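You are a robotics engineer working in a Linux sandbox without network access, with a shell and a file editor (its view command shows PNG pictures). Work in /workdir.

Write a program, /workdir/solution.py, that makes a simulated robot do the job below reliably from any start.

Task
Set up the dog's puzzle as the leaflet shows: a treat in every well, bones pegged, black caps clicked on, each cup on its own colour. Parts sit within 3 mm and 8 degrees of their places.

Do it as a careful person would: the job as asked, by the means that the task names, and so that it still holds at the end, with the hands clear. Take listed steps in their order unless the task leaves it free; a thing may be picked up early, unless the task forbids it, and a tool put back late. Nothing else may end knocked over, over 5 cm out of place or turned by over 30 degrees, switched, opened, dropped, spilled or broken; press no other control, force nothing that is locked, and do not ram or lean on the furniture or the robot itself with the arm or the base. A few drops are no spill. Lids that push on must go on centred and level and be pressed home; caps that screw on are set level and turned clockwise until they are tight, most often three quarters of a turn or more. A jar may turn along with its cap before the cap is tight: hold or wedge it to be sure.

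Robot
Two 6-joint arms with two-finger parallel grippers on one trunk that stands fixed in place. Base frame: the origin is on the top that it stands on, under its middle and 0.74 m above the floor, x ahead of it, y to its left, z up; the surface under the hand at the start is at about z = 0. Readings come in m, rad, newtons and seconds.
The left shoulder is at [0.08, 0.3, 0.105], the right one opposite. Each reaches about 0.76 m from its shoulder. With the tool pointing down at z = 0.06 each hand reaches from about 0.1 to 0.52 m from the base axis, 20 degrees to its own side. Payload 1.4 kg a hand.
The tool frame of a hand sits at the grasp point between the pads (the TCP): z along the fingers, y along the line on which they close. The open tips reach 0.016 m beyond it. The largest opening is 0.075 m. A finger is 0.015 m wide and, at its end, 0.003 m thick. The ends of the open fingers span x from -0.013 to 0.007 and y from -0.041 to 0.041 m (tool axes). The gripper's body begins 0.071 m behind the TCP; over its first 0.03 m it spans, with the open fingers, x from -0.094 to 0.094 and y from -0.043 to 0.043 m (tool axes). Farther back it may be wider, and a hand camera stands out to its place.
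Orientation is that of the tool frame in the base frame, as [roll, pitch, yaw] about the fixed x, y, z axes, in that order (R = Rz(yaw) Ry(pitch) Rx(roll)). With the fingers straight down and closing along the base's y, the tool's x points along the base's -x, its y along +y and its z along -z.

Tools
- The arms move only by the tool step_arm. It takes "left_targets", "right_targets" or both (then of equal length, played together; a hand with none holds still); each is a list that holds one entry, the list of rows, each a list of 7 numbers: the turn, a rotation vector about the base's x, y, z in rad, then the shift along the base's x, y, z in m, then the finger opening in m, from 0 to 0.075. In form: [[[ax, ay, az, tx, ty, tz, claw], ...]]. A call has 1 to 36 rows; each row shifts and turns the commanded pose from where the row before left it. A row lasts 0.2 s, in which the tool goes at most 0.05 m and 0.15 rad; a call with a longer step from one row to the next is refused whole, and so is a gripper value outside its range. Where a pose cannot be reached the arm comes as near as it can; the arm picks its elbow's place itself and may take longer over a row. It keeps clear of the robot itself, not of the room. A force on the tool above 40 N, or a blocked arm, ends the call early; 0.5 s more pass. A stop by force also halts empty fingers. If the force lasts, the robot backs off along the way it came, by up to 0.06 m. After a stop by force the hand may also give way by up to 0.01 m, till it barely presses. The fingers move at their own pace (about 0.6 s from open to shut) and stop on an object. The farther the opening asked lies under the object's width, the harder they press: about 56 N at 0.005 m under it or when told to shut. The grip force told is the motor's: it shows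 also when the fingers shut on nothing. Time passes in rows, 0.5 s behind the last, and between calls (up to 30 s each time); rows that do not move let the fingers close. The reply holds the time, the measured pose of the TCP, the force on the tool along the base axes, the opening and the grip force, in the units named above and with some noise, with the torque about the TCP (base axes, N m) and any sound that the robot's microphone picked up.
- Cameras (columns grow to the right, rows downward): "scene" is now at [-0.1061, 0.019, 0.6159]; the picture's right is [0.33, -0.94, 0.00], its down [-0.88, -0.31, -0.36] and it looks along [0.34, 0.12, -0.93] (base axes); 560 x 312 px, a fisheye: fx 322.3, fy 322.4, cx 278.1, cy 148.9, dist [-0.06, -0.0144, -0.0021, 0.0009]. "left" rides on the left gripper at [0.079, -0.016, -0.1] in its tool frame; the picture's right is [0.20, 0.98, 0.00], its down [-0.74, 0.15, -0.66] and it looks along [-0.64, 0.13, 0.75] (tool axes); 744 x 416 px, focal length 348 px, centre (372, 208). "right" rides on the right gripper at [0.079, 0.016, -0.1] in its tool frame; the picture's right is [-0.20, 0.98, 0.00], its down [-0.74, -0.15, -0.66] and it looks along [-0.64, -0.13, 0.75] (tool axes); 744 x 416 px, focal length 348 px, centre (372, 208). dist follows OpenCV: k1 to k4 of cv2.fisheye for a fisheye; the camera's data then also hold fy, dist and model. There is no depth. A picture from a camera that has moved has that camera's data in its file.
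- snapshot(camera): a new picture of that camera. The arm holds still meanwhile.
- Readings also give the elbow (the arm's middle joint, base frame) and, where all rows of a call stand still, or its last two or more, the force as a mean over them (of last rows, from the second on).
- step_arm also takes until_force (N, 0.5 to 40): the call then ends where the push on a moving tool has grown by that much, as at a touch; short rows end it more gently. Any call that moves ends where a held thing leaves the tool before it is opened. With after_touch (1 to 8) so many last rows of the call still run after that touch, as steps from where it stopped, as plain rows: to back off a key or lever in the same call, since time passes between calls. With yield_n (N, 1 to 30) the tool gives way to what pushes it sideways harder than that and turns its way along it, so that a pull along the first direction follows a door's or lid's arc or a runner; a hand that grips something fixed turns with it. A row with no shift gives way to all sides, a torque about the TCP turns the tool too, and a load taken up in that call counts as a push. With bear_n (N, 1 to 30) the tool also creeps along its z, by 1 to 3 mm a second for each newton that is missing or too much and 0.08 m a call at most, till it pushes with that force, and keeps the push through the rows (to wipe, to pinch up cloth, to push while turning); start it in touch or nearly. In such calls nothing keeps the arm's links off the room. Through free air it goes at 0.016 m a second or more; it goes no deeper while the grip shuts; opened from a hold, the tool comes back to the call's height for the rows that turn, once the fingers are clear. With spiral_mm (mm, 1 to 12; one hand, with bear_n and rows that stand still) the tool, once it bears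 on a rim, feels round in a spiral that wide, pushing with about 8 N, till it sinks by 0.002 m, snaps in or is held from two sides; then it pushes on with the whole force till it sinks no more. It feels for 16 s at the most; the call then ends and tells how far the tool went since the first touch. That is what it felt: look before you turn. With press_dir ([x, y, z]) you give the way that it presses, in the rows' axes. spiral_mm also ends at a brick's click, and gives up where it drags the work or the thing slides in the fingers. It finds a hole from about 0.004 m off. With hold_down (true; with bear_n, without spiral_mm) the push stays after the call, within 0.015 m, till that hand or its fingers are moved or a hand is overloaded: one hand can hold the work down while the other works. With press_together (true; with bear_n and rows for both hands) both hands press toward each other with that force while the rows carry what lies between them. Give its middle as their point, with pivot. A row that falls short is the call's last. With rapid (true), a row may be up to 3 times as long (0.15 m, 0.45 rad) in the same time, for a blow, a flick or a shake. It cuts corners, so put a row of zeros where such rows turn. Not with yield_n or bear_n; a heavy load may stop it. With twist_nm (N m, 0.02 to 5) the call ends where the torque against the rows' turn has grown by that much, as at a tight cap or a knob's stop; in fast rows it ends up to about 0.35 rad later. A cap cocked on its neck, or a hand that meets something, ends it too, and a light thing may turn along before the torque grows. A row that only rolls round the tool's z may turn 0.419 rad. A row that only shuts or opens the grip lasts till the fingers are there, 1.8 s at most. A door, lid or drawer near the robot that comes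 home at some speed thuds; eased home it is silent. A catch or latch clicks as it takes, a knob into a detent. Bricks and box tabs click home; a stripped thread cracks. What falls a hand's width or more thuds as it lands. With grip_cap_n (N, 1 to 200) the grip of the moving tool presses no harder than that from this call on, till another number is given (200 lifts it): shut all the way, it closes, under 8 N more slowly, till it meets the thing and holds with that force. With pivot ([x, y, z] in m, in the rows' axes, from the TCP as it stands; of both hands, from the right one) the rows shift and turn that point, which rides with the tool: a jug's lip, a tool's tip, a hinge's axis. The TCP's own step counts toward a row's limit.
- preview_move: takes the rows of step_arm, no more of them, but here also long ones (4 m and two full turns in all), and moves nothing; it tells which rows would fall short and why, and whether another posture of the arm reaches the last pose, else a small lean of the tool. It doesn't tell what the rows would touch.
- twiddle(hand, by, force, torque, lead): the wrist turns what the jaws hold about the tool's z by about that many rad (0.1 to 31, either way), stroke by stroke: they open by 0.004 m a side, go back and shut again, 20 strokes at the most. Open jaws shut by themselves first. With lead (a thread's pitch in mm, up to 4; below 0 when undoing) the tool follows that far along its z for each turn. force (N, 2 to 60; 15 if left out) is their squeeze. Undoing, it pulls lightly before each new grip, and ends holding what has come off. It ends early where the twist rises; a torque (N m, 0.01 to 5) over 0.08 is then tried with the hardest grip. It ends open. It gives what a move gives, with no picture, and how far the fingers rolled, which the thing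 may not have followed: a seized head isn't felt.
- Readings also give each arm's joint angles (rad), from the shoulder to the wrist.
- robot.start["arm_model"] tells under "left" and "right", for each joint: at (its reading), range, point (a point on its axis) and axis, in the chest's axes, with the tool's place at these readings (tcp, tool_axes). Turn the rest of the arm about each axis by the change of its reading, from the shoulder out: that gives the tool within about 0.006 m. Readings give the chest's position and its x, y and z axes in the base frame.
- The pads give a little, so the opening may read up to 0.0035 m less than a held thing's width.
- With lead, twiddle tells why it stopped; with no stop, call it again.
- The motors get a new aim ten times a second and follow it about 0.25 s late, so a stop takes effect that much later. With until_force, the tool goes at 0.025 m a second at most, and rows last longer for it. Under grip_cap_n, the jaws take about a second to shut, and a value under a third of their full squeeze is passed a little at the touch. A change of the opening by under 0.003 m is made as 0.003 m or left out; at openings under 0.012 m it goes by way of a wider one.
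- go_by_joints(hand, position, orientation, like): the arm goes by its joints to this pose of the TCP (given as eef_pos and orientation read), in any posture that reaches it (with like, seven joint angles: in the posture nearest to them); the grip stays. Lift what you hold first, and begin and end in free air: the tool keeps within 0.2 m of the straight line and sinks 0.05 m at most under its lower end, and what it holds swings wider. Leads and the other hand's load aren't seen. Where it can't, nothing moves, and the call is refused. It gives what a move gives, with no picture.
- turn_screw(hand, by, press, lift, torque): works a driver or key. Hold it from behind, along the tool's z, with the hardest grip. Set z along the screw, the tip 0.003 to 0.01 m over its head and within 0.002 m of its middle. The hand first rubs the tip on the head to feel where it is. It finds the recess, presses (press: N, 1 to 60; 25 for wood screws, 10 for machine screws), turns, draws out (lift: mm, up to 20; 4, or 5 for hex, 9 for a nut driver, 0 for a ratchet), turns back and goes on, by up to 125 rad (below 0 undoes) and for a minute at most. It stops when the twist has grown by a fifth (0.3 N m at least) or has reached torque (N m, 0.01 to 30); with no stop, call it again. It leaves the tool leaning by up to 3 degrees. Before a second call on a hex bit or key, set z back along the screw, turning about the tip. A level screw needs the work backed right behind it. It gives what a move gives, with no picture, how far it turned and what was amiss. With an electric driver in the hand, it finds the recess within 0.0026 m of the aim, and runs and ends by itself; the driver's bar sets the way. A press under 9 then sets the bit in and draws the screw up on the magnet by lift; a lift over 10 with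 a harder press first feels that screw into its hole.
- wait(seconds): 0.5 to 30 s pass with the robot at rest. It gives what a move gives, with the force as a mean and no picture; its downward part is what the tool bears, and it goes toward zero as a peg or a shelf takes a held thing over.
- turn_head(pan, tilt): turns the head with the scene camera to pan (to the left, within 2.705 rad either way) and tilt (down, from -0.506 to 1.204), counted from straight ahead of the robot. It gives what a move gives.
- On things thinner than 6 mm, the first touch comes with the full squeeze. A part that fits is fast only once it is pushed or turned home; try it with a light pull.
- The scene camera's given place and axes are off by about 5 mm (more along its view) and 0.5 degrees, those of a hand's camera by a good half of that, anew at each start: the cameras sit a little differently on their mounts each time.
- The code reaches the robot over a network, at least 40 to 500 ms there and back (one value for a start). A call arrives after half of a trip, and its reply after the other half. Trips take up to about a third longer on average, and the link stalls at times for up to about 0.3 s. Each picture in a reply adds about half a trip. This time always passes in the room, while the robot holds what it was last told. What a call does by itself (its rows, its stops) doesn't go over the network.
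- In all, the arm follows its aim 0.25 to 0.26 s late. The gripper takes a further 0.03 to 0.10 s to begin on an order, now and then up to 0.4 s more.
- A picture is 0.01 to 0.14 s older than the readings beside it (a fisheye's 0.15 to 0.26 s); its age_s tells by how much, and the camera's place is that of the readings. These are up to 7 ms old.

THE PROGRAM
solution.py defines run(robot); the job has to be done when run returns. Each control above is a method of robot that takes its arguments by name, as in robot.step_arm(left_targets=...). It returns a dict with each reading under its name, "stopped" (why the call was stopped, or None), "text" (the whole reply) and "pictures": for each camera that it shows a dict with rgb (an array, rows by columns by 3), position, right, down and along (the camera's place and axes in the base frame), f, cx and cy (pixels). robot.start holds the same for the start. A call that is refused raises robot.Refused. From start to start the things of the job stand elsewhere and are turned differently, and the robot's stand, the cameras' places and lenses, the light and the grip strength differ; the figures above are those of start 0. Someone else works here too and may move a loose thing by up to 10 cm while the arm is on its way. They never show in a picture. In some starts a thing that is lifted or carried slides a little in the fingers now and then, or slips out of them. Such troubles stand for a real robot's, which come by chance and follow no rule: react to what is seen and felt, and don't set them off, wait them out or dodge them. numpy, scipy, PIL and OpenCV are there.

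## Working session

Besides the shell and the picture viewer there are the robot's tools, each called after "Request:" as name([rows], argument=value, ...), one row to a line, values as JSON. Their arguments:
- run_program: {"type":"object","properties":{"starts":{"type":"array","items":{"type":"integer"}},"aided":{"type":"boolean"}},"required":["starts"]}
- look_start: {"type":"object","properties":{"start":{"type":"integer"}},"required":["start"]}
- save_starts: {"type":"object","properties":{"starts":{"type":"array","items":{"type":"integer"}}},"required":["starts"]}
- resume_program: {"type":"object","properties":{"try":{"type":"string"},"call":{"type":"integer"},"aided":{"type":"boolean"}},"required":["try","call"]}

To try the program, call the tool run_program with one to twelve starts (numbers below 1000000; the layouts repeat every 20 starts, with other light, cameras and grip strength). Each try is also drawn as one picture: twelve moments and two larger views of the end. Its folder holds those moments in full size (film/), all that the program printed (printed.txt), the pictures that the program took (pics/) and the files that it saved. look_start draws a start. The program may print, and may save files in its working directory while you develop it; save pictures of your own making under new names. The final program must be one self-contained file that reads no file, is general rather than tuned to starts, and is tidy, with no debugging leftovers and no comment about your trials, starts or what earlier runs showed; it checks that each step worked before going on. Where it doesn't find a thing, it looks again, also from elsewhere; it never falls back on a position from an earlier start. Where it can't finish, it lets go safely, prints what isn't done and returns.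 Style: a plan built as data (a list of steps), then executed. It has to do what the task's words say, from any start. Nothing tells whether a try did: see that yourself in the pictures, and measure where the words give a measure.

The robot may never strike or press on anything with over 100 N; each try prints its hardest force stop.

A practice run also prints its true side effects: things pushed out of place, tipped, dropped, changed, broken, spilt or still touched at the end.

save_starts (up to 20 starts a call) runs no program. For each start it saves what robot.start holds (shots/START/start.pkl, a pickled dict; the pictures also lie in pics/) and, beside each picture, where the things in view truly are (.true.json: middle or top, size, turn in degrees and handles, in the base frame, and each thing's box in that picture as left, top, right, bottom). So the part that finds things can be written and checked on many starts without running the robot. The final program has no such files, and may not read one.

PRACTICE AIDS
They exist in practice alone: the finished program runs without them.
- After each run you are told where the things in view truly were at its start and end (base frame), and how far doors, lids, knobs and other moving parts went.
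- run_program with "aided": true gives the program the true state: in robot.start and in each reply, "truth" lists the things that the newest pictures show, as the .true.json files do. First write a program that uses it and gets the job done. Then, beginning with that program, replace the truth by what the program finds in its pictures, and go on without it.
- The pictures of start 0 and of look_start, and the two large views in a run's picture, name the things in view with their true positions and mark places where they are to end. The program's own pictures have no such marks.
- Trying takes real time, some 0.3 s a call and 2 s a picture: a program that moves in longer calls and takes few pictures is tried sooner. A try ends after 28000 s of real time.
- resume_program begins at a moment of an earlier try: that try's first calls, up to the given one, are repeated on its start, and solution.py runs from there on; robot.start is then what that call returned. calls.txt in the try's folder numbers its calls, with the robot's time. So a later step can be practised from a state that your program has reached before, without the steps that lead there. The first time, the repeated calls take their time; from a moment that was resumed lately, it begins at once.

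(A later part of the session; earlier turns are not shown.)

```bash
cd /workdir; cmp solution.py /tmp/tidy_run27.py && echo same; wc -l solution.py; grep -n -i -E "truth|open\(|pickle|\.json|imwrite|start [0-9]|#D|TODO|debug|trial|earlier run" solution.py | head -20; ls
```

```text
same
2422 solution.py
434:def camera_seen(view, fit, truth):
436:    camera = chain(truth, chain(inverse(fit.pose), view.pose))
438:    lever[:3, 3:] = np.cross(np.eye(3), camera[0] - truth[0]).T
X.pkl
__pycache__
bd.py
bfit.py
build.sh
bund.py
cam.py
ck.py
core.py
cp.py
cp2.py
cr.py
cr2.py
crop.py
dev.py
dim2.py
dims.py
ds.py
ed.py
err.py
err2.py
ev.py
ev2.py
ev3.py
ffit.py
final.py
g1.py
harness.py
hb.py
hc.py
hs.py
hv.py
ins.py
jd.py
k0.py
k1.py
kin.py
kv.py
kv2.py
kv3.py
lay.py
lay2.py
lg.sh
lk.py
mont.py
nb.py
pics
pm.py
pr.py
pr2.py
pre.py
rm.py
rp.py
runs
selfm.py
shots
show.py
sl.py
solution.py
src
start0
stub.py
surv.py
surv2.py
sv.py
sv2.py
t.py
t10.py
t11.py
t12.py
t13.py
t14.py
t15.py
t16.py
t17.py
t18.py
t19.py
t2.py
t20.py
t21.py
t22.py
t23.py
t24.py
t25.py
t26.py
t27.py
t28.py
t29.py
t3.py
t30.py
t31.py
t32.py
t33.py
t34.py
t35.py
t36.py
t37.py
t38.py
t39.py
t4.py
t40.py
t5.py
t6.py
t7.py
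t8.py
t9.py
tab.py
tidy.py
tm.py
v
wells.py
wr.py
x_close.py
x_full.py
x_gather.py
x_probe.py
x_survey.py
```

```bash
cd /workdir; sed -n 1,420p solution.py
```

```text
"""Sets up the dog's puzzle in the leaflet's order: treats, bones, caps, pegs, cups.

The head camera tells roughly where things are, and a few looks at the board calibrate each arm.
The hand cameras then fit a part's outline before it is gripped, in the fingers and on its seat.
Lengths are in m, angles in rad, and a pose is a pair (position, rotation matrix) in the base frame.
"""
from contextlib import suppress
from copy import copy
from dataclasses import dataclass
from functools import partial
from itertools import cycle, islice, permutations, product

import cv2
import numpy as np
from scipy.ndimage import binary_erosion, binary_fill_holes
from scipy.spatial.transform import Rotation

# ---------------------------------------------------------------------------------- geometry

X, Y, Z = np.eye(3)
ORIGIN = np.zeros(3), np.eye(3)


def turn(vector):
    return Rotation.from_rotvec(vector).as_matrix()


def turn_of(matrix):
    return Rotation.from_matrix(matrix).as_rotvec()


def about_x(a):
    c, s = np.cos(a), np.sin(a)
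    return np.array([[1, 0, 0], [0, c, -s], [0, s, c]])


def about_y(a):
    c, s = np.cos(a), np.sin(a)
    return np.array([[c, 0, s], [0, 1, 0], [-s, 0, c]])


def about_z(a):
    c, s = np.cos(a), np.sin(a)
    return np.array([[c, -s, 0], [s, c, 0], [0, 0, 1]])


def norm(v):
    return np.linalg.norm(v, axis=-1)


def dot(a, b):
    return (a * b).sum(-1)


def unit(v):
    return v / (norm(v)[..., None] + 1e-12)


def heading(v):
    return np.arctan2(v[1], v[0])


def level(a):
    """Level unit vectors with the headings a."""
    return np.stack([np.cos(a), np.sin(a), np.zeros_like(a)], -1)


def angle_between(a, b):
    return np.arccos(np.clip(unit(a) @ unit(b), -1, 1))


def swing(a, b):
    """The least rotation that takes direction a to direction b."""
    axis = np.cross(a, b)
    return turn((unit(axis) if norm(axis) > 1e-9 else X) * angle_between(a, b))


def chain(a, b):
    return a[0] + a[1] @ b[0], a[1] @ b[1]


def inverse(a):
    return -a[1].T @ a[0], a[1].T


def carry(pose, points):
    return np.asarray(points) @ pose[1].T + pose[0]


def shifted(pose, by):
    return pose[0] + by, pose[1]


def nudged(pose, step):
    return pose[0] + step[:3], turn(step[3:]) @ pose[1]


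def difference(a, b):
    return np.concatenate([a[0] - b[0], turn_of(a[1] @ b[1].T)])


def axes_along(up):
    """The axes whose z points along up and whose y is level."""
    return about_z(heading(up)) @ about_y(angle_between(up, Z))


def tool_axes(yaw, lean=0.0):
    """Fingers down, the camera facing along yaw; a lean points the fingers the way it faces."""
    return about_z(yaw) @ about_y(np.pi - lean)


# -------------------------------------------------------------------------------- kinematics

SIDE = {"left": 1.0, "right": -1.0}
UPPER_ARM, FOREARM, ELBOW_BEND, WRIST = 0.264, np.hypot(0.245, 0.06), np.arctan2(0.06, 0.245), 0.074
WRIST_TO_TCP = np.array([0.044, 0.0, 0.1663])
JOINT_LOW = np.array([-2.583, -1.536, ELBOW_BEND + 0.15, -1.536, 0.035, -2.059])
JOINT_HIGH = np.array([3.019, 2.059, 3.054, 1.536, 3.107, 2.059])
FULL_GAP = 0.075
TIP = 0.0165
PAD = np.array([-0.002, 0.0, TIP - 0.005])


def arm_base(hand):
    return np.array([0.06, 0.3 * SIDE[hand], 0.105])


def from_arms(points):
    """The level distance from points to the base of the nearer arm."""
    return np.minimum(*(norm((points - arm_base(hand))[..., :2]) for hand in SIDE))


def links(hand, q):
    """The tool's pose, and a point on and the direction of each joint's axis."""
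    s = SIDE[hand]
    base = arm_base(hand)
    r1 = about_z(-s * q[0])
    shoulder = base + 0.02 * r1[:, 0]
    elbow = shoulder + UPPER_ARM * (r1 @ about_y(q[1]))[:, 2]
    r3 = r1 @ about_y(q[1] + q[2] - np.pi / 2)
    wrist = elbow + r3 @ [0.245, 0.0, 0.06]
    r4 = r3 @ about_y(q[3])
    palm = wrist + WRIST * r4[:, 0]
    axes = r4 @ about_z(s * (q[4] - np.pi / 2)) @ about_x(-s * q[5]) @ about_y(np.pi / 2)
    points = np.array([base, shoulder, elbow, wrist, palm, palm])
    directions = np.array([-s * Z, r1[:, 1], r1[:, 1], r1[:, 1], s * r4[:, 2], -s * axes[:, 2]])
    return (palm + axes @ WRIST_TO_TCP, axes), points, directions


def forward(hand, q):
    return links(hand, q)[0]


def solve_joints(hand, pose):
    """The joint angles for a tool pose (or an array of them), elbow up; NaN where the arm is too short."""
    s = SIDE[hand]
    x, y, z = np.moveaxis(pose[0] - pose[1] @ WRIST_TO_TCP - arm_base(hand), -1, 0)
    bearing = np.arctan2(y, x)
    (y_out, y_across, y_up), (z_out, z_across, z_up) = (
        (dot(axis, level(bearing)), dot(axis, level(bearing + np.pi / 2)), axis[..., 2])
        for axis in (pose[1][..., 1], pose[1][..., 2]))
    pitch, side = np.arctan2(-z_up, z_out), np.arcsin(np.clip(z_across, -1, 1))
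    out, up = np.hypot(x, y) - 0.02 - WRIST * np.cos(pitch), z + WRIST * np.sin(pitch)
    cosine = (out**2 + up**2 - UPPER_ARM**2 - FOREARM**2) / (2 * UPPER_ARM * FOREARM)
    fold = np.arccos(np.where(np.abs(cosine) < 1, cosine, np.nan))
    q2 = np.arctan2(out, up) - np.arctan2(FOREARM * np.sin(fold), UPPER_ARM + FOREARM * cosine)
    q3 = fold + ELBOW_BEND
    roll = np.arctan2(y_out * np.sin(pitch) + y_up * np.cos(pitch),
                      y_across * np.cos(side) + (y_up * np.sin(pitch) - y_out * np.cos(pitch)) * np.sin(side))
    return np.stack([-s * bearing, q2, q3, pitch - q2 - q3 + np.pi / 2, np.pi / 2 + s * side, -s * roll], -1)


def joint_margins(q):
    return np.nan_to_num(np.minimum(q - JOINT_LOW, JOINT_HIGH - q), nan=-1.0)


def jacobian(hand, q, point=np.zeros(3)):
    """Shift of a point of the tool and turn of the tool, per joint."""
    pose, points, directions = links(hand, q)
    return np.vstack([np.cross(directions, carry(pose, point) - points).T, directions.T])


def gravity_torques(hand, q):
    pose, points, directions = links(hand, q)
    masses = [((points[1] + points[2]) / 2, 1.2, 2), ((points[2] + points[3]) / 2, 1.0, 3),
              (points[4], 0.7, 4), (points[4] + pose[1] @ [0.01, 0.0, 0.07], 0.6, 6)]
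    torques = np.zeros(6)
    for centre, kg, n in masses:
        lever = centre - points[:n]
        torques[:n] += 9.81 * kg * (lever[:, 0] * directions[:n, 1] - lever[:, 1] * directions[:n, 0])
    return torques


# ------------------------------------------------------------------------ pictures and colours

# name: (middle hue, hue half-width, saturation range, brightness range)
COLOURS = {
    "blue": (211, 18, (0.22, 1.1), (0.10, 1.1)),
    "green": (128, 28, (0.28, 1.1), (0.08, 1.1)),
    "red": (1, 15, (0.33, 1.1), (0.12, 1.1)),
    "yellow": (50, 9, (0.36, 1.1), (0.12, 1.1)),
    "purple": (272, 26, (0.22, 1.1), (0.10, 1.1)),
    "orange": (24, 9, (0.62, 1.1), (0.15, 1.1)),
    "glossy orange": (22, 11, (0.3, 1.1), (0.1, 1.1)),
    "tan": (38, 9, (0.30, 0.90), (0.12, 1.1)),
    "biscuit": (37, 7.5, (0.33, 0.68), (0.12, 1.1)),
    "marrow": (6, 18, (0.30, 1.1), (0.08, 0.70)),
    "white": (0, 999, (-1, 0.22), (0.42, 1.1)),
    "ivory": (0, 999, (-1, 0.25), (0.27, 1.1)),
    "black": (0, 999, (-1, 0.30), (-1, 0.36)),
    "glossy black": (0, 999, (-1, 0.58), (-1, 0.38)),
    "grey": (0, 999, (-1, 0.28), (-1, 0.52)),
    "dark": (0, 999, (-1, 1.1), (-1, 0.42)),
    "warm": (32, 18, (0.2, 1.1), (0.12, 1.1)),
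    "wood": (30, 11, (0.16, 0.72), (0.12, 1.1)),
    "neutral": (0, 999, (-1, 0.25), (0.14, 1.1)),
    "any": (0, 999, (-1, 1.1), (-1, 1.1)),
}
COLOUR_INDEX = {name: i for i, name in enumerate(COLOURS)}
COLOUR_TABLE = np.array([[h, w, *s, *v] for h, w, s, v in COLOURS.values()], np.float32)
# By how much a part differs in hue, saturation and log brightness from a ground of a like colour.
CONTRASTS = {"white": (np.inf, np.inf, 0.3), "ivory": (np.inf, np.inf, 0.3),
             "black": (np.inf, np.inf, -0.5), "glossy black": (np.inf, np.inf, -0.3),
             "tan": (6, 0.2, np.inf), "biscuit": (6, 0.2, np.inf), "glossy orange": (-12, 0.25, np.inf)}
CONTRAST = np.array([CONTRASTS.get(name, (np.inf,) * 3) for name in COLOURS], np.float32)
CLEAR_STEP = np.array([{"tan": 8, "glossy black": 11}.get(name, 14) for name in COLOURS], np.float32)


def to_hsv(rgb):
    return cv2.cvtColor(np.float32(rgb).reshape(1, -1, 3) / 255, cv2.COLOR_RGB2HSV).reshape(rgb.shape)


def likeness(hsv, colour):
    """How well colours match a named colour (or an array of colour numbers), from 0 to 1."""
    row = COLOUR_TABLE[COLOUR_INDEX[colour] if isinstance(colour, str) else colour]
    hue, width, s_low, s_high, v_low, v_high = np.moveaxis(row, -1, 0)
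    h, s, v = np.moveaxis(hsv, -1, 0)
    inside = np.minimum.reduce([(width - np.abs((h - hue + 180) % 360 - 180)) / 6, (s - s_low) / 0.1,
                                (s_high - s) / 0.1, (v - v_low) / 0.1, (v_high - v) / 0.1])
    return np.clip(inside + 0.5, 0, 1)


def sample(image, pixels):
    flat = np.float32(pixels).reshape(-1, pixels.shape[-2], 2)
    values = cv2.remap(image, flat, None, cv2.INTER_LINEAR, borderMode=cv2.BORDER_REPLICATE)
    return values.reshape(pixels.shape[:-1] + image.shape[2:])


class View:
    """A picture, the pose of its camera, and a mask of the pixels that the robot hides."""

    def __init__(self, picture, pose=None):
        self.rgb = cv2.GaussianBlur(np.float32(picture["rgb"]), (0, 0), 0.6)
        self.hsv = to_hsv(self.rgb)
        axes = np.array([picture["right"], picture["down"], picture["along"]]).T
        self.pose = pose or (np.array(picture["position"]), turn(turn_of(axes)))
        self.focal = np.array([picture["f"], picture.get("fy", picture["f"])])
        self.centre = np.array([picture["cx"], picture["cy"]]) - 0.5
        self.fisheye = [*picture["dist"][::-1], 1.0] if "dist" in picture else None
        self.hidden = np.zeros(self.rgb.shape[:2], np.uint8)

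    def project(self, points):
        local = (np.asarray(points) - self.pose[0]) @ self.pose[1]
        if self.fisheye is None:
            scale = 1 / np.maximum(local[..., 2], 0.005)
        else:
            radius = norm(local[..., :2]) + 1e-9
            angle = np.minimum(np.arctan2(radius, local[..., 2]), 1.5)
            scale = angle * np.polyval(self.fisheye, angle**2) / radius
        return local[..., :2] * scale[..., None] * self.focal + self.centre

    def on_plane(self, pixels, height):
        """Where the rays through pixels meet a level plane."""
        flat = (np.asarray(pixels, float) - self.centre) / self.focal
        if self.fisheye is not None:
            angle = radius = norm(flat) + 1e-9
            for _ in range(8):
                angle = radius / np.polyval(self.fisheye, angle**2)
            flat = flat * (np.tan(angle) / radius)[..., None]
        rays = np.concatenate([flat, np.ones_like(flat[..., :1])], -1) @ self.pose[1].T
        return self.pose[0] + rays * (height - self.pose[0][2]) / np.minimum(rays[..., 2:], -0.05)

    def seen_from(self, pose):
        """A copy with another pose and a mask of its own."""
        other = copy(self)
        other.pose, other.hidden = pose, self.hidden.copy()
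        return other

    def balanced(self, gains):
        """A copy with the colour channels scaled."""
        other = self.seen_from(self.pose)
        other.rgb = self.rgb * np.float32(gains)
        other.hsv = to_hsv(other.rgb)
        return other

    def hide(self, points, margin=0):
        """Masks the hull of the points."""
        hull = cv2.convexHull(np.int32(np.clip(self.project(points), -5000, 5000).round()))
        cv2.fillConvexPoly(self.hidden, hull, 1)
        if margin:
            cv2.polylines(self.hidden, [hull], True, 1, 2 * margin)

    def hide_line(self, points):
        """Masks a closed line."""
        cv2.polylines(self.hidden, [np.int32(np.clip(self.project(points), -5000, 5000).round())], True, 1, 3)

    def shows(self, pixels, border=4):
        size = np.array(self.hidden.shape[::-1])
        column, row = np.moveaxis(np.clip(pixels.round(), 0, size - 1).astype(int), -1, 0)
        return ((pixels >= border) & (pixels < size - border)).all(-1) & (self.hidden[row, column] == 0)


# ------------------------------------------------------------------------------ outline fitting

def edge(points, tangents, outward, inner, outer="any"):
    """Outline samples: point, tangent, outward direction, and the colours inside and outside."""
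    columns = np.broadcast_arrays(points, tangents, outward)
    colours = np.tile([COLOUR_INDEX[inner], COLOUR_INDEX[outer]], (len(points), 1))
    return np.hstack([*columns, colours])


def line(a, b, outward, count, inner, outer="any"):
    a, b = np.array(a, float), np.array(b, float)
    points = a + np.outer((np.arange(count) + 0.5) / count, b - a)
    return edge(points, unit(b - a), np.array(outward, float), inner, outer)


def circle(centre, radius, count, inner, outer="any"):
    outward = level((np.arange(count) + 0.5) * 2 * np.pi / count)
    return edge(np.array(centre) + radius * outward, np.cross(Z, outward), outward, inner, outer)


def behind_column(points, eye, foot, radius, height):
    """Which points an upright cylinder hides from the eye."""
    rays = eye - points
    offset = points[:, :2] - foot[:2]
    a, b = (rays[:, :2] ** 2).sum(1) + 1e-12, (rays[:, :2] * offset).sum(1)
    root = b**2 - a * ((offset**2).sum(1) - radius**2)
    half = np.sqrt(np.maximum(root, 0))
    enter, leave = np.maximum((-b - half) / a, 0), (-b + half) / a
    return ((root > 0) & (leave > 0) & (points[:, 2] + enter * rays[:, 2] < foot[2] + height)
            & (points[:, 2] + leave * rays[:, 2] > foot[2]))


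def cast(view, outline, pose):
    """The samples of an outline that a view shows: points, pixels, outward normals, colours."""
    samples = outline(carry(inverse(pose), view.pose[0]))
    points = carry(pose, samples[:, :3])
    pixels = view.project(points)
    along, out = (view.project(points + 1e-4 * samples[:, i:i + 3] @ pose[1].T) - pixels for i in (3, 6))
    normals = unit(along[:, ::-1] * [1, -1])
    normals *= np.where((normals * out).sum(1) < 0, -1, 1)[:, None]
    seen = view.shows(pixels)
    return points[seen], pixels[seen], normals[seen], samples[seen, 9:].astype(int)


def stands_out(inside, outside, colour, strict=0.6):
    """How well a colour passes for that of a part which stands out from its ground, from 0 to 1."""
    change = inside - outside
    change[..., 2] = np.log((inside[..., 2] + 0.02) / (outside[..., 2] + 0.02))
    contrast = np.clip((change / CONTRAST[colour]).sum(-1), -0.5, 1)
    return likeness(inside, colour) * np.maximum(1 - strict * likeness(outside, colour) * (1 - contrast), 0)


def edge_strength(before, after, inside, outside, colours):
    """Colour step between two sides of an edge, and how well the sides have the right colours."""
    inner, outer = colours[:, :1], colours[:, 1:]
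    match = np.where(outer == COLOUR_INDEX["any"], stands_out(inside, outside, inner),
                     likeness(inside, inner) * likeness(outside, outer))
    return norm(after - before), match


def find_edges(view, pixels, normals, colours, reach):
    """How far along its normal each sample's edge lies, and how clear it is (0 to 1)."""
    offsets = np.arange(-reach - 3.5, reach + 3.6, 0.5)
    across = pixels[:, None] + normals[:, None] * offsets[:, None]
    rgb = sample(view.rgb, across)
    hsv = to_hsv(rgb)
    step, match = edge_strength(rgb[:, 3:-7], rgb[:, 7:-3], hsv[:, :-10], hsv[:, 10:], colours)
    offsets = offsets[5:-5]
    peak = np.zeros(step.shape, bool)
    peak[:, 1:-1] = (step[:, 1:-1] >= step[:, :-2]) & (step[:, 1:-1] > step[:, 2:])
    clear = peak * view.shows(across[:, 5:-5], border=0) * match * step**2 / (step**2 + CLEAR_STEP[colours[:, :1]] ** 2)
    best = np.clip((clear * step**0.3 * np.exp(-0.5 * (offsets / reach) ** 2)).argmax(1), 2, len(offsets) - 3)
    rows = np.arange(len(best))
    a, b, c = (step[rows, best + i] for i in (-2, 0, 2))
    fine = np.clip((a - c) / (2 * np.minimum(a - 2 * b + c, -1e-6)), -1, 1)
    return offsets[best] + fine, clear[rows, best]


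@dataclass
class Fit:
    pose: tuple
    score: float = 0.0
    count: int = 0
    information: np.ndarray = None


def spread(*sigmas):
    """The information matrix of independent errors."""
    return np.diag(1 / np.array(sigmas, float) ** 2)


def fit_outline(views, outline, pose, information, reaches, prior=None):
    """Moves a pose till the outline lies on the edges in the views, held loosely to a prior."""
    prior = prior or pose
    fit = Fit(pose)
    for reach in reaches:
        rows, offsets, clear = [], [], []
        for view in views:
            points, pixels, normals, colours = cast(view, outline, pose)
            if len(points):
                offset, clarity = find_edges(view, pixels, normals, colours, reach)
                slope = np.stack([((view.project(points + 1e-5 * a) - pixels) * normals).sum(1) / 1e-5
                                  for a in (X, Y, Z)], 1)
                rows.append(np.hstack([slope, np.cross(points - pose[0], slope)]))
                offsets.append(offset)
                clear.append(clarity)
        if sum(map(len, rows)) < 10:
            return Fit(pose)
```

```bash
cd /workdir; wc -l src/*; cat src/d_survey*
```

```text
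   196 src/a_geometry.py
   357 src/b_vision.py
   146 src/bb_shapes.py
   242 src/c_arm.py
   463 src/d_survey.py
    94 src/e_room.py
   264 src/f_moves.py
   695 src/g_job.py
  2457 total
# ------------------------------------------------------------------------------ looking around

CELL = 0.002
MAP_X, MAP_Y = np.arange(0.66, -0.07, -CELL), np.arange(0.9, -0.9, -CELL)
MAP = np.stack([*np.meshgrid(MAP_X, MAP_Y, indexing="ij"), np.zeros((len(MAP_X), len(MAP_Y)))], -1)
BALL = unit(np.array([p for p in product((-1, 0, 1), repeat=3) if any(p)], float))


def map_point(column, row, height=0.0):
    return np.array([MAP_X[0] - CELL * row, MAP_Y[0] - CELL * column, height])


def map_cell(point):
    """The row and the column of a point."""
    cell = np.round(([MAP_X[0], MAP_Y[0]] - point[:2]) / CELL).astype(int)
    return tuple(np.clip(cell, 0, np.array(MAP.shape[:2]) - 1))


def disc(cells):
    return cv2.getStructuringElement(cv2.MORPH_ELLIPSE, (cells, cells))


def smooth(image, metres):
    return cv2.GaussianBlur(image, (0, 0), metres / CELL)


def opened(mask, cells):
    return cv2.morphologyEx(np.uint8(mask), cv2.MORPH_OPEN, disc(cells)) > 0


def grown(mask, cells):
    return cv2.dilate(np.uint8(mask), disc(cells)) > 0


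def blobs(mask):
    """The connected parts of a mask as arrays of (column, row), the largest first."""
    _, labels = cv2.connectedComponents(np.uint8(mask))
    rows, columns = np.nonzero(labels)
    order = np.argsort(labels[rows, columns], kind="stable")
    cuts = np.flatnonzero(np.diff(labels[rows, columns][order])) + 1
    parts = np.split(np.stack([columns, rows], 1)[order], cuts)
    return sorted((part for part in parts if len(part)), key=len, reverse=True)


def from_above(view, height):
    """The picture laid out on a level plane, and which cells of that map the view shows."""
    pixels = view.project(MAP + Z * height)
    ahead = (MAP + Z * height - view.pose[0]) @ view.pose[1][:, 2] > 0.02
    return sample(view.rgb, pixels), view.shows(pixels, border=1) & ahead


def hide_arm(view, hand, q):
    pose, points, _ = links(hand, q)
    base, shoulder, elbow, wrist, palm, _ = points
    bend = elbow + 0.06 * unit(np.cross(np.cross(wrist - elbow, shoulder - elbow), -(wrist - elbow)))
    for a, b in [(base * [1, 1, 0], shoulder), (shoulder, elbow), (elbow, bend), (bend, wrist), (wrist, palm),
                 (palm, carry(pose, [-0.044, 0, -0.09]))]:
        for part in np.linspace(0, 0.75, 4):
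            view.hide(np.vstack([a + (b - a) * t + 0.05 * BALL for t in (part, part + 0.25)]))
    view.hide(carry(pose, list(product((-0.1, 0.11), (-0.055, 0.055), (-0.13, -0.06)))))
    view.hide(carry(pose, [*product((-0.06, 0.02), (-0.07, 0.07), [-0.06]),
                           *product((-0.02, 0.02), (-0.055, 0.055), [0.03])]))


def level_pose(pose, height):
    return np.append(pose[0][:2], height), about_z(heading(pose[1][:, 0]))


def turned_in_view(view, pose, shift, roll=0.0):
    """The pose at which a thing shows shifted by some pixels, and rolled about the line of sight."""
    sight = pose[0] - view.pose[0]
    target = view.on_plane(view.project(pose[0]) + shift, pose[0][2]) - view.pose[0]
    rotation = swing(sight, target) @ turn(roll * unit(sight))
    return view.pose[0] + rotation @ sight, rotation @ pose[1]


def find_board(view):
    """The board's rough pose and the colours of its rings, or None."""
    rgb, seen = from_above(view, BOARD_TOP)
    hsv = to_hsv(rgb)
    blue = seen & (likeness(hsv, "blue") > 0.5)
    patches = [cv2.minAreaRect(np.float32(cells)) for saturation in (0.25, 0.32, 0.39, 0.46)
               for cells in blobs(opened(blue & (hsv[..., 1] > saturation), 3))[:1]]
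    misfits = [norm(np.sort(size) * CELL - 2 * BOARD_HALF) for _, size, _ in patches]
    if min(misfits, default=np.inf) > 0.06:
        return None
    corners = np.array([map_point(*c, BOARD_TOP) for c in cv2.boxPoints(patches[np.argmin(misfits)])])
    short = min(corners[1] - corners[0], corners[2] - corners[1], key=norm)
    annulus = np.vstack([r * level(np.arange(16) * np.pi / 8) for r in (0.017, 0.022)])
    options = []
    for yaw in (heading(short), heading(-short)):
        pose = corners.mean(0), about_z(yaw)
        hsv = sample(view.hsv, view.project(carry(pose, np.array(RINGS)[:, None] + annulus)))
        match = np.array([likeness(hsv, colour).mean(1) for colour in CUP_COLOURS])
        order = max(permutations(range(4)), key=lambda p: match[p, range(4)].sum())
        options.append((match[order, range(4)].min(), pose, [CUP_COLOURS[i] for i in order]))
    weakest_ring, pose, colours = max(options, key=lambda option: option[0])
    log('weakest ring %.2f' % weakest_ring)  #D
    return (pose, colours) if weakest_ring > 0.1 else None


def search_and_fit(view, outline, pose, information, span, rolls=(0.0,)):
    """Fits an outline that may show up to span pixels off."""
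    options = []
    for roll in rolls:
        shifts, scores = search_shifts(view, outline, turned_in_view(view, pose, 0, roll), span, max(2.0, span / 24))
        options.append((scores.max(), turned_in_view(view, pose, shifts[scores.argmax()], roll)))
    start = max(options, key=lambda option: option[0])[1]
    reaches = (12, 8, 5, 3, 2, 2) if view.fisheye is None else (4, 3, 2, 2)
    return fit_outline([view], outline, start, information, reaches, prior=pose)


def white_balance(views, board):
    """The gains by which a camera shows the mat beside the board in its own grey."""
    beside = np.array(list(product(np.arange(-0.08, 0.12, 0.01), np.arange(-0.3, 0.3, 0.01), [MAT_TOP - BOARD_TOP])))
    beside = carry(board, beside[np.abs(beside[:, 1]) > BOARD_HALF[1] + 0.03])
    rgb = np.vstack([sample(view.rgb, view.project(beside))[view.shows(view.project(beside))] for view in views])
    rgb = rgb[rgb.min(1) > 0.65 * rgb.max(1)]
    return np.clip(MAT_GREY / np.median(rgb / rgb[:, 1:2], 0), 0.85, 1.18) if len(rgb) > 50 else 1.0


def filled(cells):
    """The mask of the hull of some map cells."""
    return cv2.fillConvexPoly(np.zeros(MAP.shape[:2], np.uint8), cv2.convexHull(np.int32(cells)), 1) > 0


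def within(box, points, margin=0.0):
    """Which points lie over a box (pose, half sizes)."""
    return (np.abs(carry(inverse(box[0]), points))[..., :2] < box[1][:2] + margin).all(-1)


def board_box(board):
    return shifted(board, -Z * BOARD_TOP / 2), np.append(BOARD_HALF, BOARD_TOP / 2)


class Table:
    """What stays on the table: the mat, the leaflet and other clutter, read from head camera views."""
    CLUTTER_HEIGHT, LEAFLET_LEAN = 0.1, 0.38

    def __init__(self, views, board):
        rgb, seen = from_above(views[0], MAT_TOP / 2)
        for view in views[1:]:
            other, also = from_above(view, MAT_TOP / 2)
            rgb, seen = np.where(seen[..., None], rgb, other), seen | also
        hsv = to_hsv(smooth(rgb, 0.002))
        wood, grey, white = (seen & (likeness(hsv, colour) > 0.5) for colour in ("wood", "neutral", "white"))
        self.top = filled(np.vstack([b for b in blobs(opened(wood, 9)) if len(b) > 6000]))
        trunk = TRUNK.distances(MAP.reshape(-1, 3) + Z * 0.03, floor=-1)
        self.trunk = trunk.reshape(seen.shape) < 0.007
        self.mat = self.fit_mat(smooth(np.float32(wood) - grey, 0.002), board)
        logs = np.log(smooth(rgb, 0.002) + 12)
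        grain = np.abs(logs - smooth(logs, 0.008))
        tint = np.abs((logs - smooth(logs, 0.008)) @ [1, -1, 0])
        odd = (np.abs((hsv[..., 0] - np.median(hsv[wood, 0]) + 180) % 360 - 180) > 7.5) | (hsv[..., 1] < 0.16)
        odd |= (grain[..., 1] > 0.13) | (smooth(tint, 0.003) > 0.035)
        odd &= seen & ~within(self.mat, MAP, 0.004) & ~grown(self.trunk, 15)
        free = views[0].seen_from(views[0].pose)
        for kind, pose, score in spot_large_parts(free, self.top, self.mat, CUPS.values(), False):
            if score > (0.6 if kind.shape.colour == "yellow" else 0.45):
                free.hide(carry(pose, kind.shape.corners), margin=2)
        odd &= from_above(free, MAT_TOP / 2)[1] | ~from_above(views[0], MAT_TOP / 2)[1]
        self.boxes, self.columns, self.clutter = [], [], np.zeros_like(seen)
        for cells in blobs(binary_fill_holes(opened(smooth(np.float32(odd), 0.007) > 0.5, 19))):
            if len(cells) * CELL**2 > 0.005:
                mask = np.zeros_like(seen)
                mask[cells[:, 1], cells[:, 0]] = True
                self.clutter |= mask
                abreast = within(self.mat, MAP * Y + X * self.mat[0][0][0])
                paper = MAP[opened(mask & white & odd & abreast, 3)] + Z * MAT_TOP / 2
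                if len(paper) < len(cells) / 2 or not self.add_leaflet(paper, views[0].pose[0]):
                    self.add_heap(mask)

    @staticmethod
    def fit_mat(woodiness, board):
        """The rectangle round the board along whose sides most grey gives way to wood."""
        slopes = -np.dstack([*np.gradient(woodiness), 0 * woodiness]) @ board[1]
        border = norm(slopes) > 0.1
        local, slopes, options = carry(inverse(board), MAP[border]), slopes[border], []
        for yaw in np.arange(-0.3, 0.3, 0.004):
            sides, votes = [], 0
            for axis, sign in product((0, 1), (-1, 1)):
                outward = sign * about_z(yaw)[:, axis]
                bounds = np.arange(BOARD_HALF[axis], 0.55, CELL)
                counts, _ = np.histogram(local @ outward, bounds, weights=slopes @ outward)
                counts = np.convolve(counts, [1, 2, 2, 2, 1], "same")
                sides.append(sign * (bounds[counts.argmax()] + CELL / 2))
                votes += counts.max()
            options.append((votes, yaw, np.reshape(sides, (2, 2))))
        _, yaw, sides = max(options, key=lambda option: option[0])
        axes = board[1] @ about_z(yaw)
        return (board[0] * [1, 1, 0] + axes[:, :2] @ sides.mean(1), axes), np.append(np.ptp(sides, axis=1) / 2, MAT_TOP)

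    def add_leaflet(self, points, eye):
        """Takes a wide white patch behind the mat for the leaflet, which leans back. Tells whether it did."""
        near = np.percentile(carry(inverse(self.mat[0]), points)[:, 0], 1)
        foot = chain(self.mat[0], (X * near, about_y(self.LEAFLET_LEAN)))
        points, eye = carry(inverse(foot), points), carry(inverse(foot), eye)
        across = (eye + (points - eye) * eye[0] / (eye[0] - points[:, :1]))[:, 1]
        left, right = np.percentile(across, [0.3, 99.7])
        if near < 0.1 or right - left < 0.2:
            return False
        half = np.array([0.08, (right - left) / 2 + 0.004, 0.3])
        self.boxes.append(((carry(foot, [half[0] - 0.003, (left + right) / 2, 0.9 * half[2]]), foot[1]), half))
        return True

    def add_heap(self, mask):
        """Something of unknown shape, taken to be highest in its middle. Its fringe may be just shadow."""
        depth = cv2.distanceTransform(np.uint8(mask), cv2.DIST_L2, 3)[::8, ::8] * CELL
        for point, inward in zip(MAP[::8, ::8][depth > 0.005], depth[depth > 0.005]):
            self.columns.append([*point[:2], 0.011, min(0.025 + 2.2 * inward, self.CLUTTER_HEIGHT), inward > 0.025])

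    def heights(self, point, board, margin=0.0):
        """The heights of the surfaces that may lie under a point known to within the margin."""
        found = []
        for box, height in ((board_box(board), BOARD_TOP), (self.mat, MAT_TOP)):
            if within(box, point, margin):
                found.append(height)
            if within(box, point, -margin):
                return found
        return found + [0.0]


def standing_out(channel, size, radius, spare=1):
    """By how much each spot of a map exceeds its surroundings all round, but for some spare directions."""
    steps = np.round(level(np.arange(12) * np.pi / 6)[:, :2] * radius / CELL).astype(int)
    around = np.array([np.roll(blurred, step, (0, 1)) for blurred in [smooth(channel, 0.003)] for step in steps])
    return np.maximum(smooth(channel, size) - np.sort(around, axis=0)[-1 - spare], 0)


def spot_small_parts(view, allowed):
    """Treats by their red core or pale body, caps as dark spots, pegs as orange ones: (kind, point, score)."""
    rgb, seen = from_above(view, 0.024)
    red, green, blue = np.log(np.moveaxis(rgb, -1, 0) + 12)
    middle, wide = to_hsv(smooth(rgb, 0.003)), to_hsv(smooth(rgb, 0.006))
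    pale = np.minimum(green, green - 2 * (0.4 - red + blue))
    core = standing_out(red - green, 0.002, 0.01) * likeness(wide, "warm")
    body = standing_out(pale, 0.005, 0.023) * likeness(wide, "warm")
    orange = standing_out(red - (green + blue) / 2, 0.005, 0.022, 2) * likeness(middle, "orange")
    dark = standing_out(-np.maximum.reduce([red, green, blue]), 0.005, 0.025) * likeness(middle, "black")
    evidence = {TREAT: core / 0.2 + body / 0.5 - np.maximum(orange - 0.3, 0) * 8,
                CAP: dark / 0.5,
                PEG: orange / 0.45}
    for kind, score in evidence.items():
        peaks = (score >= cv2.dilate(score, disc(15))) & (score > 0.12) & allowed & ~grown(~seen, 7)
        for row, column in np.argwhere(peaks):
            yield kind, map_point(column, row, 0.024), np.tanh(score[row, column])


def attitudes(kind, fallen):
    """Ways in which a part may rest on a level surface."""
    if not kind.round:
        return [about_z(a) @ about_y(flip) for a in np.arange(24) * np.pi / 12 for flip in (0, np.pi)[:1 + fallen]]
    sides = [lying(kind, a) for a in np.arange(6 if kind.reversible else 12) * np.pi / 6]
    return [np.eye(3)] + (sides + [about_y(np.pi)][kind.reversible:] if fallen else [])


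def seeds(cells, area):
    """The middle of a patch and, if it is larger than one part, points spread over it."""
    found = [cells.mean(0)]
    for _ in range(min(int(1.5 * len(cells) * CELL**2 / area), 8) if len(cells) * CELL**2 > area else 0):
        far = cells[norm(cells[:, None] - np.array(found)).min(1).argmax()]
        found.append(cells[norm(cells - far) * CELL < 0.8 * np.sqrt(area)].mean(0))
    return [map_point(*seed, MAT_TOP) for seed in found]


def spot_large_parts(view, allowed, mat, kinds, fallen):
    """Cups and bones, by their outline at patches of their colour: (kind, pose, score)."""
    rgb, seen = from_above(view, 0.024)
    hsv = to_hsv(rgb)
    on_mat = hsv[within(mat, MAP) & seen, 2]
    pale = min(1.4 * np.median(on_mat), 0.85) if len(on_mat) > 1000 else 0.55
    for kind in kinds:
        coloured = (likeness(hsv, kind.shape.colour) > 0.5) & (hsv[..., 2] > pale * (kind is BONE))
        for cells in blobs(opened(allowed & seen & binary_fill_holes(coloured), 9))[:5]:
            for centre in seeds(cells, 0.007 if kind is BONE else 0.0035):
                span, options = norm(view.project(centre + 0.026 * X) - view.project(centre)), []
                for axes in attitudes(kind, fallen):
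                    pose = resting(kind, centre, axes)
                    shifts, scores = search_shifts(view, kind.shape, pose, span, span / 8)
                    position = view.on_plane(view.project(pose[0]) + shifts[scores.argmax()], pose[0][2])
                    options.append((kind, (position, axes), scores.max()))
                for _, pose, _ in sorted(options, key=lambda option: -option[2])[:3]:
                    prior = spread(0.01, 0.01, 0.001, 0.01, 0.01, 0.2)
                    pose = fit_outline([view], kind.shape, pose, prior, (4, 3, 2)).pose
                    options.append((kind, pose, search_shifts(view, kind.shape, pose, 0)[1][0]))
                yield max(options, key=lambda option: option[2])


def overlap(a, b):
    """Whether two parts are too near each other to be both there."""
    return norm((a.pose[0] - b.pose[0])[:2]) < 0.4 * (a.kind.width + b.kind.width) + 0.024 * (a.kind is b.kind is BONE)


def spot_parts(view, kinds, table, board, seated, untouched):
    """Everything in a view that may be a loose part. Once parts have been handled, they may have fallen anywhere."""
    allowed = ~grown(~table.top, 25) & ~table.trunk & grown(~table.clutter, 19) & (from_arms(MAP) < 0.66)
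    if untouched:
        allowed &= ~within(board_box(board), MAP, -0.004)
    found = [(kind, (point - Z * 0.004, np.eye(3)), score)
             for kind, point, score in spot_small_parts(view, allowed) if kind in kinds]
    found += spot_large_parts(view, allowed & ~table.clutter, table.mat,
                              [kind for kind in (BONE, *CUPS.values()) if kind in kinds], not untouched)
    fringe, parts = grown(table.clutter, 9), []
    for kind, pose, score in sorted(found, key=lambda spot: -spot[2]):
        pixel = view.project(pose[0])
        ground = max(table.heights(pose[0], board)[0], MAT_TOP * within(table.mat, pose[0], 0.015))
        part = Part(kind, (view.on_plane(pixel, resting(kind, Z * ground, pose[1])[0][2]), pose[1]), score)
        by_clutter = fringe[map_cell(view.on_plane(pixel, MAT_TOP / 2))]
        if ground == BOARD_TOP and kind in (TREAT, CAP) or by_clutter and kind not in CUPS.values():
            part.score *= 0.4
        on_ring = norm(carry(board, RINGS) - view.on_plane(pixel, BOARD_TOP)).min() < RING_RADIUS
        is_ring = on_ring and kind not in (TREAT, PEG)
        if not is_ring and not any(overlap(part, other) for other in parts if other.kind is kind):
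            parts.append(part)
    free = view.seen_from(view.pose)
    for part in seated:
        free.hide(carry(part.pose, part.kind.shape.corners), margin=1)
    parts = [part for part in parts if free.shows(view.project(part.pose[0]), border=1)]
    for kind in (*CUPS.values(), PEG, BONE, TREAT, CAP):
        missing = KIT[kind] - sum(part.kind is kind for part in seated)
        for part in sorted((part for part in parts if part.kind is kind), key=lambda part: -part.score):
            if not free.shows(view.project(part.pose[0]), border=1):
                part.score *= 0.3
            elif missing <= 0:
                part.score = 0.4 + (part.score - 0.4) * (0.1 if part.score > 0.4 else 1)
            elif part.score > 0.45:
                missing -= 1
                free.hide(carry(part.pose, kind.shape.corners), margin=1)
    return [part for part in parts if part.score > 0.15]


# --------------------------------------------------------------------------------- looking closely

def in_sight(view, points):
    """Which points a hand camera sees well enough to make out a part."""
    return view.shows(view.project(points), border=25) & (norm(points - view.pose[0]) < 0.35)


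def refined(view, kind, pose, loose=0.0):
    """Fits a resting part; a loose one may lie higher or lower, and lean more."""
    lean = 0.03 + 0.3 * loose
    prior = spread(0.01, 0.01, 0.001 + 0.004 * loose, lean, lean, 0.2)
    fit = fit_outline([view], kind.shape, pose, prior, (5, 3, 2, 2))
    part = Part(kind, (fit.pose[0], axes_along(fit.pose[1][:, 2]) if kind.round else fit.pose[1]))
    shown = fit.count / len(kind.shape(carry(inverse(fit.pose), view.pose[0])))
    part.score = fit.score * min(1, shown / 0.7)
    if kind in (TREAT, CAP):
        part.score += face_evidence(view, part) * min(1, part.score / 0.3)
    return part


def face_evidence(view, part):
    """What the colour of a treat or a cap, and the end of it that shows, add to the score of its fit.

    That end is evenly lit, and has a dark core or bore unless it is a cap's top.
    """
    def colour(pixels):
        return to_hsv(np.median(sample(view.rgb, pixels[None])[0], 0))

    around, middle = level(np.arange(24) * np.pi / 12), view.project(part.pose[0])
    size = 0.011 * view.focal[0] / norm(part.pose[0] - view.pose[0])
    body, ground = (np.vstack([middle + around[:, :2] * size * scale for scale in scales])
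                    for scales in ([0.7], [1.7, 2.2]))
    wood = likeness(sample(view.hsv, ground[None])[0], "wood") > 0.5
    body, ground = colour(body), colour(ground[wood] if part.kind is TREAT and wood.mean() > 0.15 else ground)
    own = COLOUR_INDEX["black" if part.kind is CAP else "biscuit"]
    facing = unit(carry(inverse(part.pose), view.pose[0]))[2]
    radii = np.array([0.0025, 0.0055, 0.0078])[:, None, None]
    rings = view.project(carry(part.pose, radii * around + Z * np.sign(facing) * part.kind.half))
    shade = np.log(sample(view.rgb, rings)[..., 1] + 6)
    shows = np.clip((abs(facing) - 0.15) / 0.25, 0, 1)
    end = np.clip((np.median(shade[2]) - np.median(shade[0]) - 0.25) / 0.2, -1, 1)
    if part.kind is TREAT:
        return 0.3 * (stands_out(body, ground, own, 1.0) - 0.8) + 0.15 * shows * end
    if facing > 0:
        end = np.clip((0.3 - np.ptp(np.percentile(shade, [8, 92]))) / 0.15, -1, 1)
    elif facing < -0.5:
        end = min(end, 4 * stands_out(colour(rings[2]), ground, own, 1.0) - 2.5)
    return 0.3 * (stands_out(body, ground, own, 1.0) - 1) + 0.13 * (shows * end + 0.7 * shows - 0.9)


def measure(view, guess, span, table, board):
    """The best fit of a part that lies within span of the guess, in any way in which it may rest."""
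    kind, centre = guess.kind, guess.pose[0]
    pixel, pixels = view.project(centre), span * view.focal[0] / norm(centre - view.pose[0])

    def placed(axes, ground):
        height = resting(kind, Z * ground, axes)[0][2]
        start = view.on_plane(pixel, height), axes
        shifts, scores = search_shifts(view, kind.shape, start, pixels, max(2.0, pixels / 14))
        return scores.max(), (view.on_plane(pixel + shifts[scores.argmax()], height), axes)

    def fitted(pose, loose):
        part = refined(view, kind, pose, loose)
        lowest = carry(part.pose, kind.shape.corners)[:, 2].min()
        heights = table.heights(part.pose[0], board, 0.008 + kind.width * loose)
        sag = min((height - lowest for height in heights), key=abs)
        part.sag = sag * (abs(sag) < 0.007)
        part.pose = shifted(part.pose, Z * part.sag)
        part.score -= 0.08 * loose + 0.15 * (abs(sag) > 0.004)
        if guess.doubt < 0.006 and not kind.reversible:
            part.score += 0.03 * part.pose[1][:, 2] @ guess.pose[1][:, 2]
        return part

    def best_of(ways, count, loose):
        options = sorted((placed(axes, ground) for axes, ground in ways), key=lambda option: -option[0])
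        return [fitted(pose, loose) for _, pose in options[:count]]

    grounds = table.heights(centre, board, span + kind.width / 2)
    parts = best_of(product(attitudes(kind, True), grounds), 9, 0.0)
    if guess.doubt < 0.004:
        as_guessed = guess.pose[1], carry(guess.pose, kind.shape.corners)[:, 2].min()
        parts += best_of([as_guessed], 1, float(guess.tilt > 0.1))
    if len(grounds) > 1 or grounds[0] == BOARD_TOP:
        base = np.eye(3) if kind.round else max(parts, key=lambda part: part.score).pose[1]
        leans = (0.25, 0.45, 0.65) if kind.round else (0.12, 0.25)
        leaning = [turn(level(a) * lean) @ base for a in np.arange(8) * np.pi / 4 for lean in leans]
        parts += best_of(product(leaning, grounds), 9, 1.0)
    log('   options', *['%.2f t%d z%d' % (p.score, np.degrees(p.tilt), p.pose[0][2] * 1000) for p in parts])  #D
    return max(parts, key=lambda part: part.score)


def well_is_filled(view, seat, rim):
    """Whether a well shows the warm colour of a treat's top, which may lie in deep shade."""
    top = np.vstack([r * level(np.arange(16) * np.pi / 8) for r in (0.002, 0.004, 0.006, 0.008)]) + Z * TREAT.half
    points = carry(seat, top)
    rays = view.pose[0] - points
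    mouth = points + rays * (rim - points[:, 2:]) / rays[:, 2:]
    pixels = view.project(points[norm((mouth - seat[0])[:, :2]) < WELL_RADIUS - 0.002])
    pixels = pixels[view.shows(pixels)]
    if len(pixels) < 8:
        return False
    red, _, blue = sample(view.rgb, pixels).T + 6
    log('   well', len(pixels), np.percentile(red / blue, [10, 25, 50, 90]).round(2).tolist(), int(red.mean()))  #D
    return np.percentile(red / blue, 25) > 1.3


def measure_held(view, mount, part):
    """A held part in the tool's frame. It is taken to have slid or swung only where that fits clearly better.

    A cap's tilt hardly shows and a hole behind a peg's tip misleads, so their fits are not free to turn by a little.
    """
    def slid(pitch, spin):
        pose = part.pose[0], about_y(pitch) @ part.pose[1] @ about_z(spin)
        shifts, scores = search_shifts(view, part.kind.shape, pose, 30)
        best = (scores * (1 - norm(shifts) / 150)).argmax()
        pose = shifted(pose, view.pose[1][:, :2] @ shifts[best] * metres)
        return scores[best] * (1 - 0.2 * np.hypot(pitch, spin)), pose, pitch

    def fitted(pose, pitch=0):
        freedom = 0.05 if part.kind in (CAP, PEG) and not pitch else 1
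        information = spread(0.002, 0.0005, 0.0015, *np.array([0.04, 0.1, 0.06]) * freedom)
        return fit_outline([view], part.kind.shape, pose, information, (6, 4, 3, 2, 2), prior=(part.pose[0], pose[1]))

    view, metres = view.seen_from(mount), norm(part.pose[0] - mount[0]) / view.focal[0]
    near = fitted(part.pose)
    swings = product(np.arange(-2, 3) / 4, [0])
    if part.kind is BONE and near.score < 0.45:
        swings = product(np.arange(-5, 6) / 10, np.arange(-2, 3) / 10)
    far = fitted(*max((slid(*angles) for angles in swings), key=lambda option: option[0])[1:])
    swung = norm(difference(far.pose, near.pose)[3:])
    fit = far if far.score > near.score + 0.08 + (0.55 if part.kind is CAP else 0.3) * swung else near
    return Part(part.kind, fit.pose, fit.score)
```

```bash
cd /workdir; cat hv.py; cat t39.py; cat pm.py; cat ed.py; ls runs | tail -20
```

```text
"""offline head-view replay from a try's pics"""
from dev import *
import glob,types
def pic(f):
    j=json.load(open(f[:-4]+'.json'));j['rgb']=np.ascontiguousarray(cv2.imread(f)[...,::-1]);return j
def num(f): return int(f.split('/')[-1].split('_')[0])
def scenes(r): return sorted(glob.glob(f'/workdir/runs/{r}/pics/*scene.png'),key=num)[1:]
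def view_of(f,q,job=None):
    v=View(pic(f),job and job.head)
    if job: v=v.balanced(job.gains)
    for h in SIDE: hide_arm(v,h,q)
    return v
def learn(r):
    fs=scenes(r);job=Job.__new__(Job);job.move=None;job.refuted=[]
    views=job.learn_table([view_of(fs[1],Job.PARKED),view_of(fs[0],Job.ACROSS)])
    return job,views
def draw(v,parts,job,k=2):
    im=cv2.resize(np.uint8(v.rgb.clip(0,255)),None,fx=k,fy=k,interpolation=cv2.INTER_CUBIC)
    for c in cv2.findContours(np.uint8(job.table.clutter),cv2.RETR_LIST,cv2.CHAIN_APPROX_NONE)[0]:
        cv2.polylines(im,[np.int32((v.project(np.array([map_point(*p[0],MAT_TOP/2) for p in c]))+.5)*k)],True,(255,0,255),1)
    for p in parts:
        if p.score>.3:
            x,y=np.int32((v.project(p.pose[0])+.5)*k).tolist();cv2.circle(im,(x,y),14,(0,255,0) if p.score>.4 else (255,255,0),1);cv2.putText(im,'%s%d'%(p.kind.name[0],p.score*100),(x+10,y-10),0,.42,(255,255,255),1)
    return im
if __name__=='__main__':
    ims=[]
    for r in sys.argv[1:]:
        job,views=learn(r);ims.append(draw(views[0],job.spot(views[0],KIT),job)[:470])
    cv2.imwrite('v/a.png',np.vstack(ims)[...,::-1])
from hv import *
job,views=learn('027_start314')
for s in job.plan[:9]: s.done=True
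job.move=1
for f in scenes('027_start314')[2:7]:
    for q in (Job.PARKED,):
        v=view_of(f,q,job);print(num(f),[(round(float(p.score),2),np.int32(p.pose[0]*1000).tolist(),int(np.degrees(p.tilt))) for p in job.spot(v,KIT) if p.kind is BONE])
job,views=learn('027_start305');print(job.gains)
im=pic(scenes('027_start305')[1])['rgb']
for n,(x,y) in dict(peg=(841,200),peg2=(548,152),cup=(474,155),treat=(272,205),treat2=(242,315)).items():
    x//=2;y//=2;print(n);print(*[' '.join('%3d,%3d,%3d'%tuple(p) for p in row) for row in im[y-3:y+4:2,x-5:x+6:2]],sep='\n')
T=[]
for f,x,y in (('013_scene',420,100),('013_scene',237,78),('013_scene',135,110),('270_left',368,132),('276_left',370,140),('278_left',405,145),('128_right',356,105),('508_left',530,75)):
    im=cv2.imread(f'runs/027_start305/pics/{f}.png');h=24 if 'scene' in f else 70;c=cv2.getRectSubPix(im,(2*h,2*h),(x,y));c=cv2.resize(c,(200,200),interpolation=cv2.INTER_NEAREST)
    m=c.copy();m[c[...,2]>248]=(0,0,255);m[(c[...,2]>248)&(c[...,1]>248)]=(0,255,0);T.append(np.vstack([c,m]))
cv2.imwrite('v/a.png',np.hstack(T))
import sys,glob,cv2,numpy as np
r=sys.argv[1];a,b=int(sys.argv[2]),int(sys.argv[3]);cols=int(sys.argv[4]) if len(sys.argv)>4 else 4
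num=lambda f:int(f.split('/')[-1].split('_')[0])
fs=[f for f in sorted(glob.glob(f'/workdir/runs/{r}/pics/*.png'),key=num) if a<=num(f)<=b]
if len(sys.argv)>5: fs=[f for f in fs if num(f) in map(int,sys.argv[5:])]
w=1600//cols;T=[]
for f in fs:
    im=cv2.resize(cv2.imread(f),(w,int(w*.56)),interpolation=cv2.INTER_AREA);cv2.putText(im,f.split('/')[-1][:-4],(3,16),0,.55,(0,255,255),2);T.append(im)
while len(T)%cols: T.append(0*T[0])
cv2.imwrite('/workdir/v/a.png',np.vstack([np.hstack(T[i:i+cols]) for i in range(0,len(T),cols)]));print(len(fs))
def sub(f,a,b,n=1):
    f='/workdir/src/'+f if '/' not in f else f
    s=open(f).read();assert a in s,(f,a);open(f,'w').write(s.replace(a,b,n))
def between(f,a,b,new):
    f='/workdir/src/'+f if '/' not in f else f
    s=open(f).read();i=s.index(a);j=s.index(b,i+1) if b else len(s);open(f,'w').write(s[:i]+new+s[j:])
026_start147
026_start160
026_start166
026_start174
026_start176
026_start201
026_start210
026_start213
027_start301
027_start303
027_start305
027_start306
027_start309
027_start310
027_start311
027_start313
027_start314
027_start315
027_start318
027_start319
```

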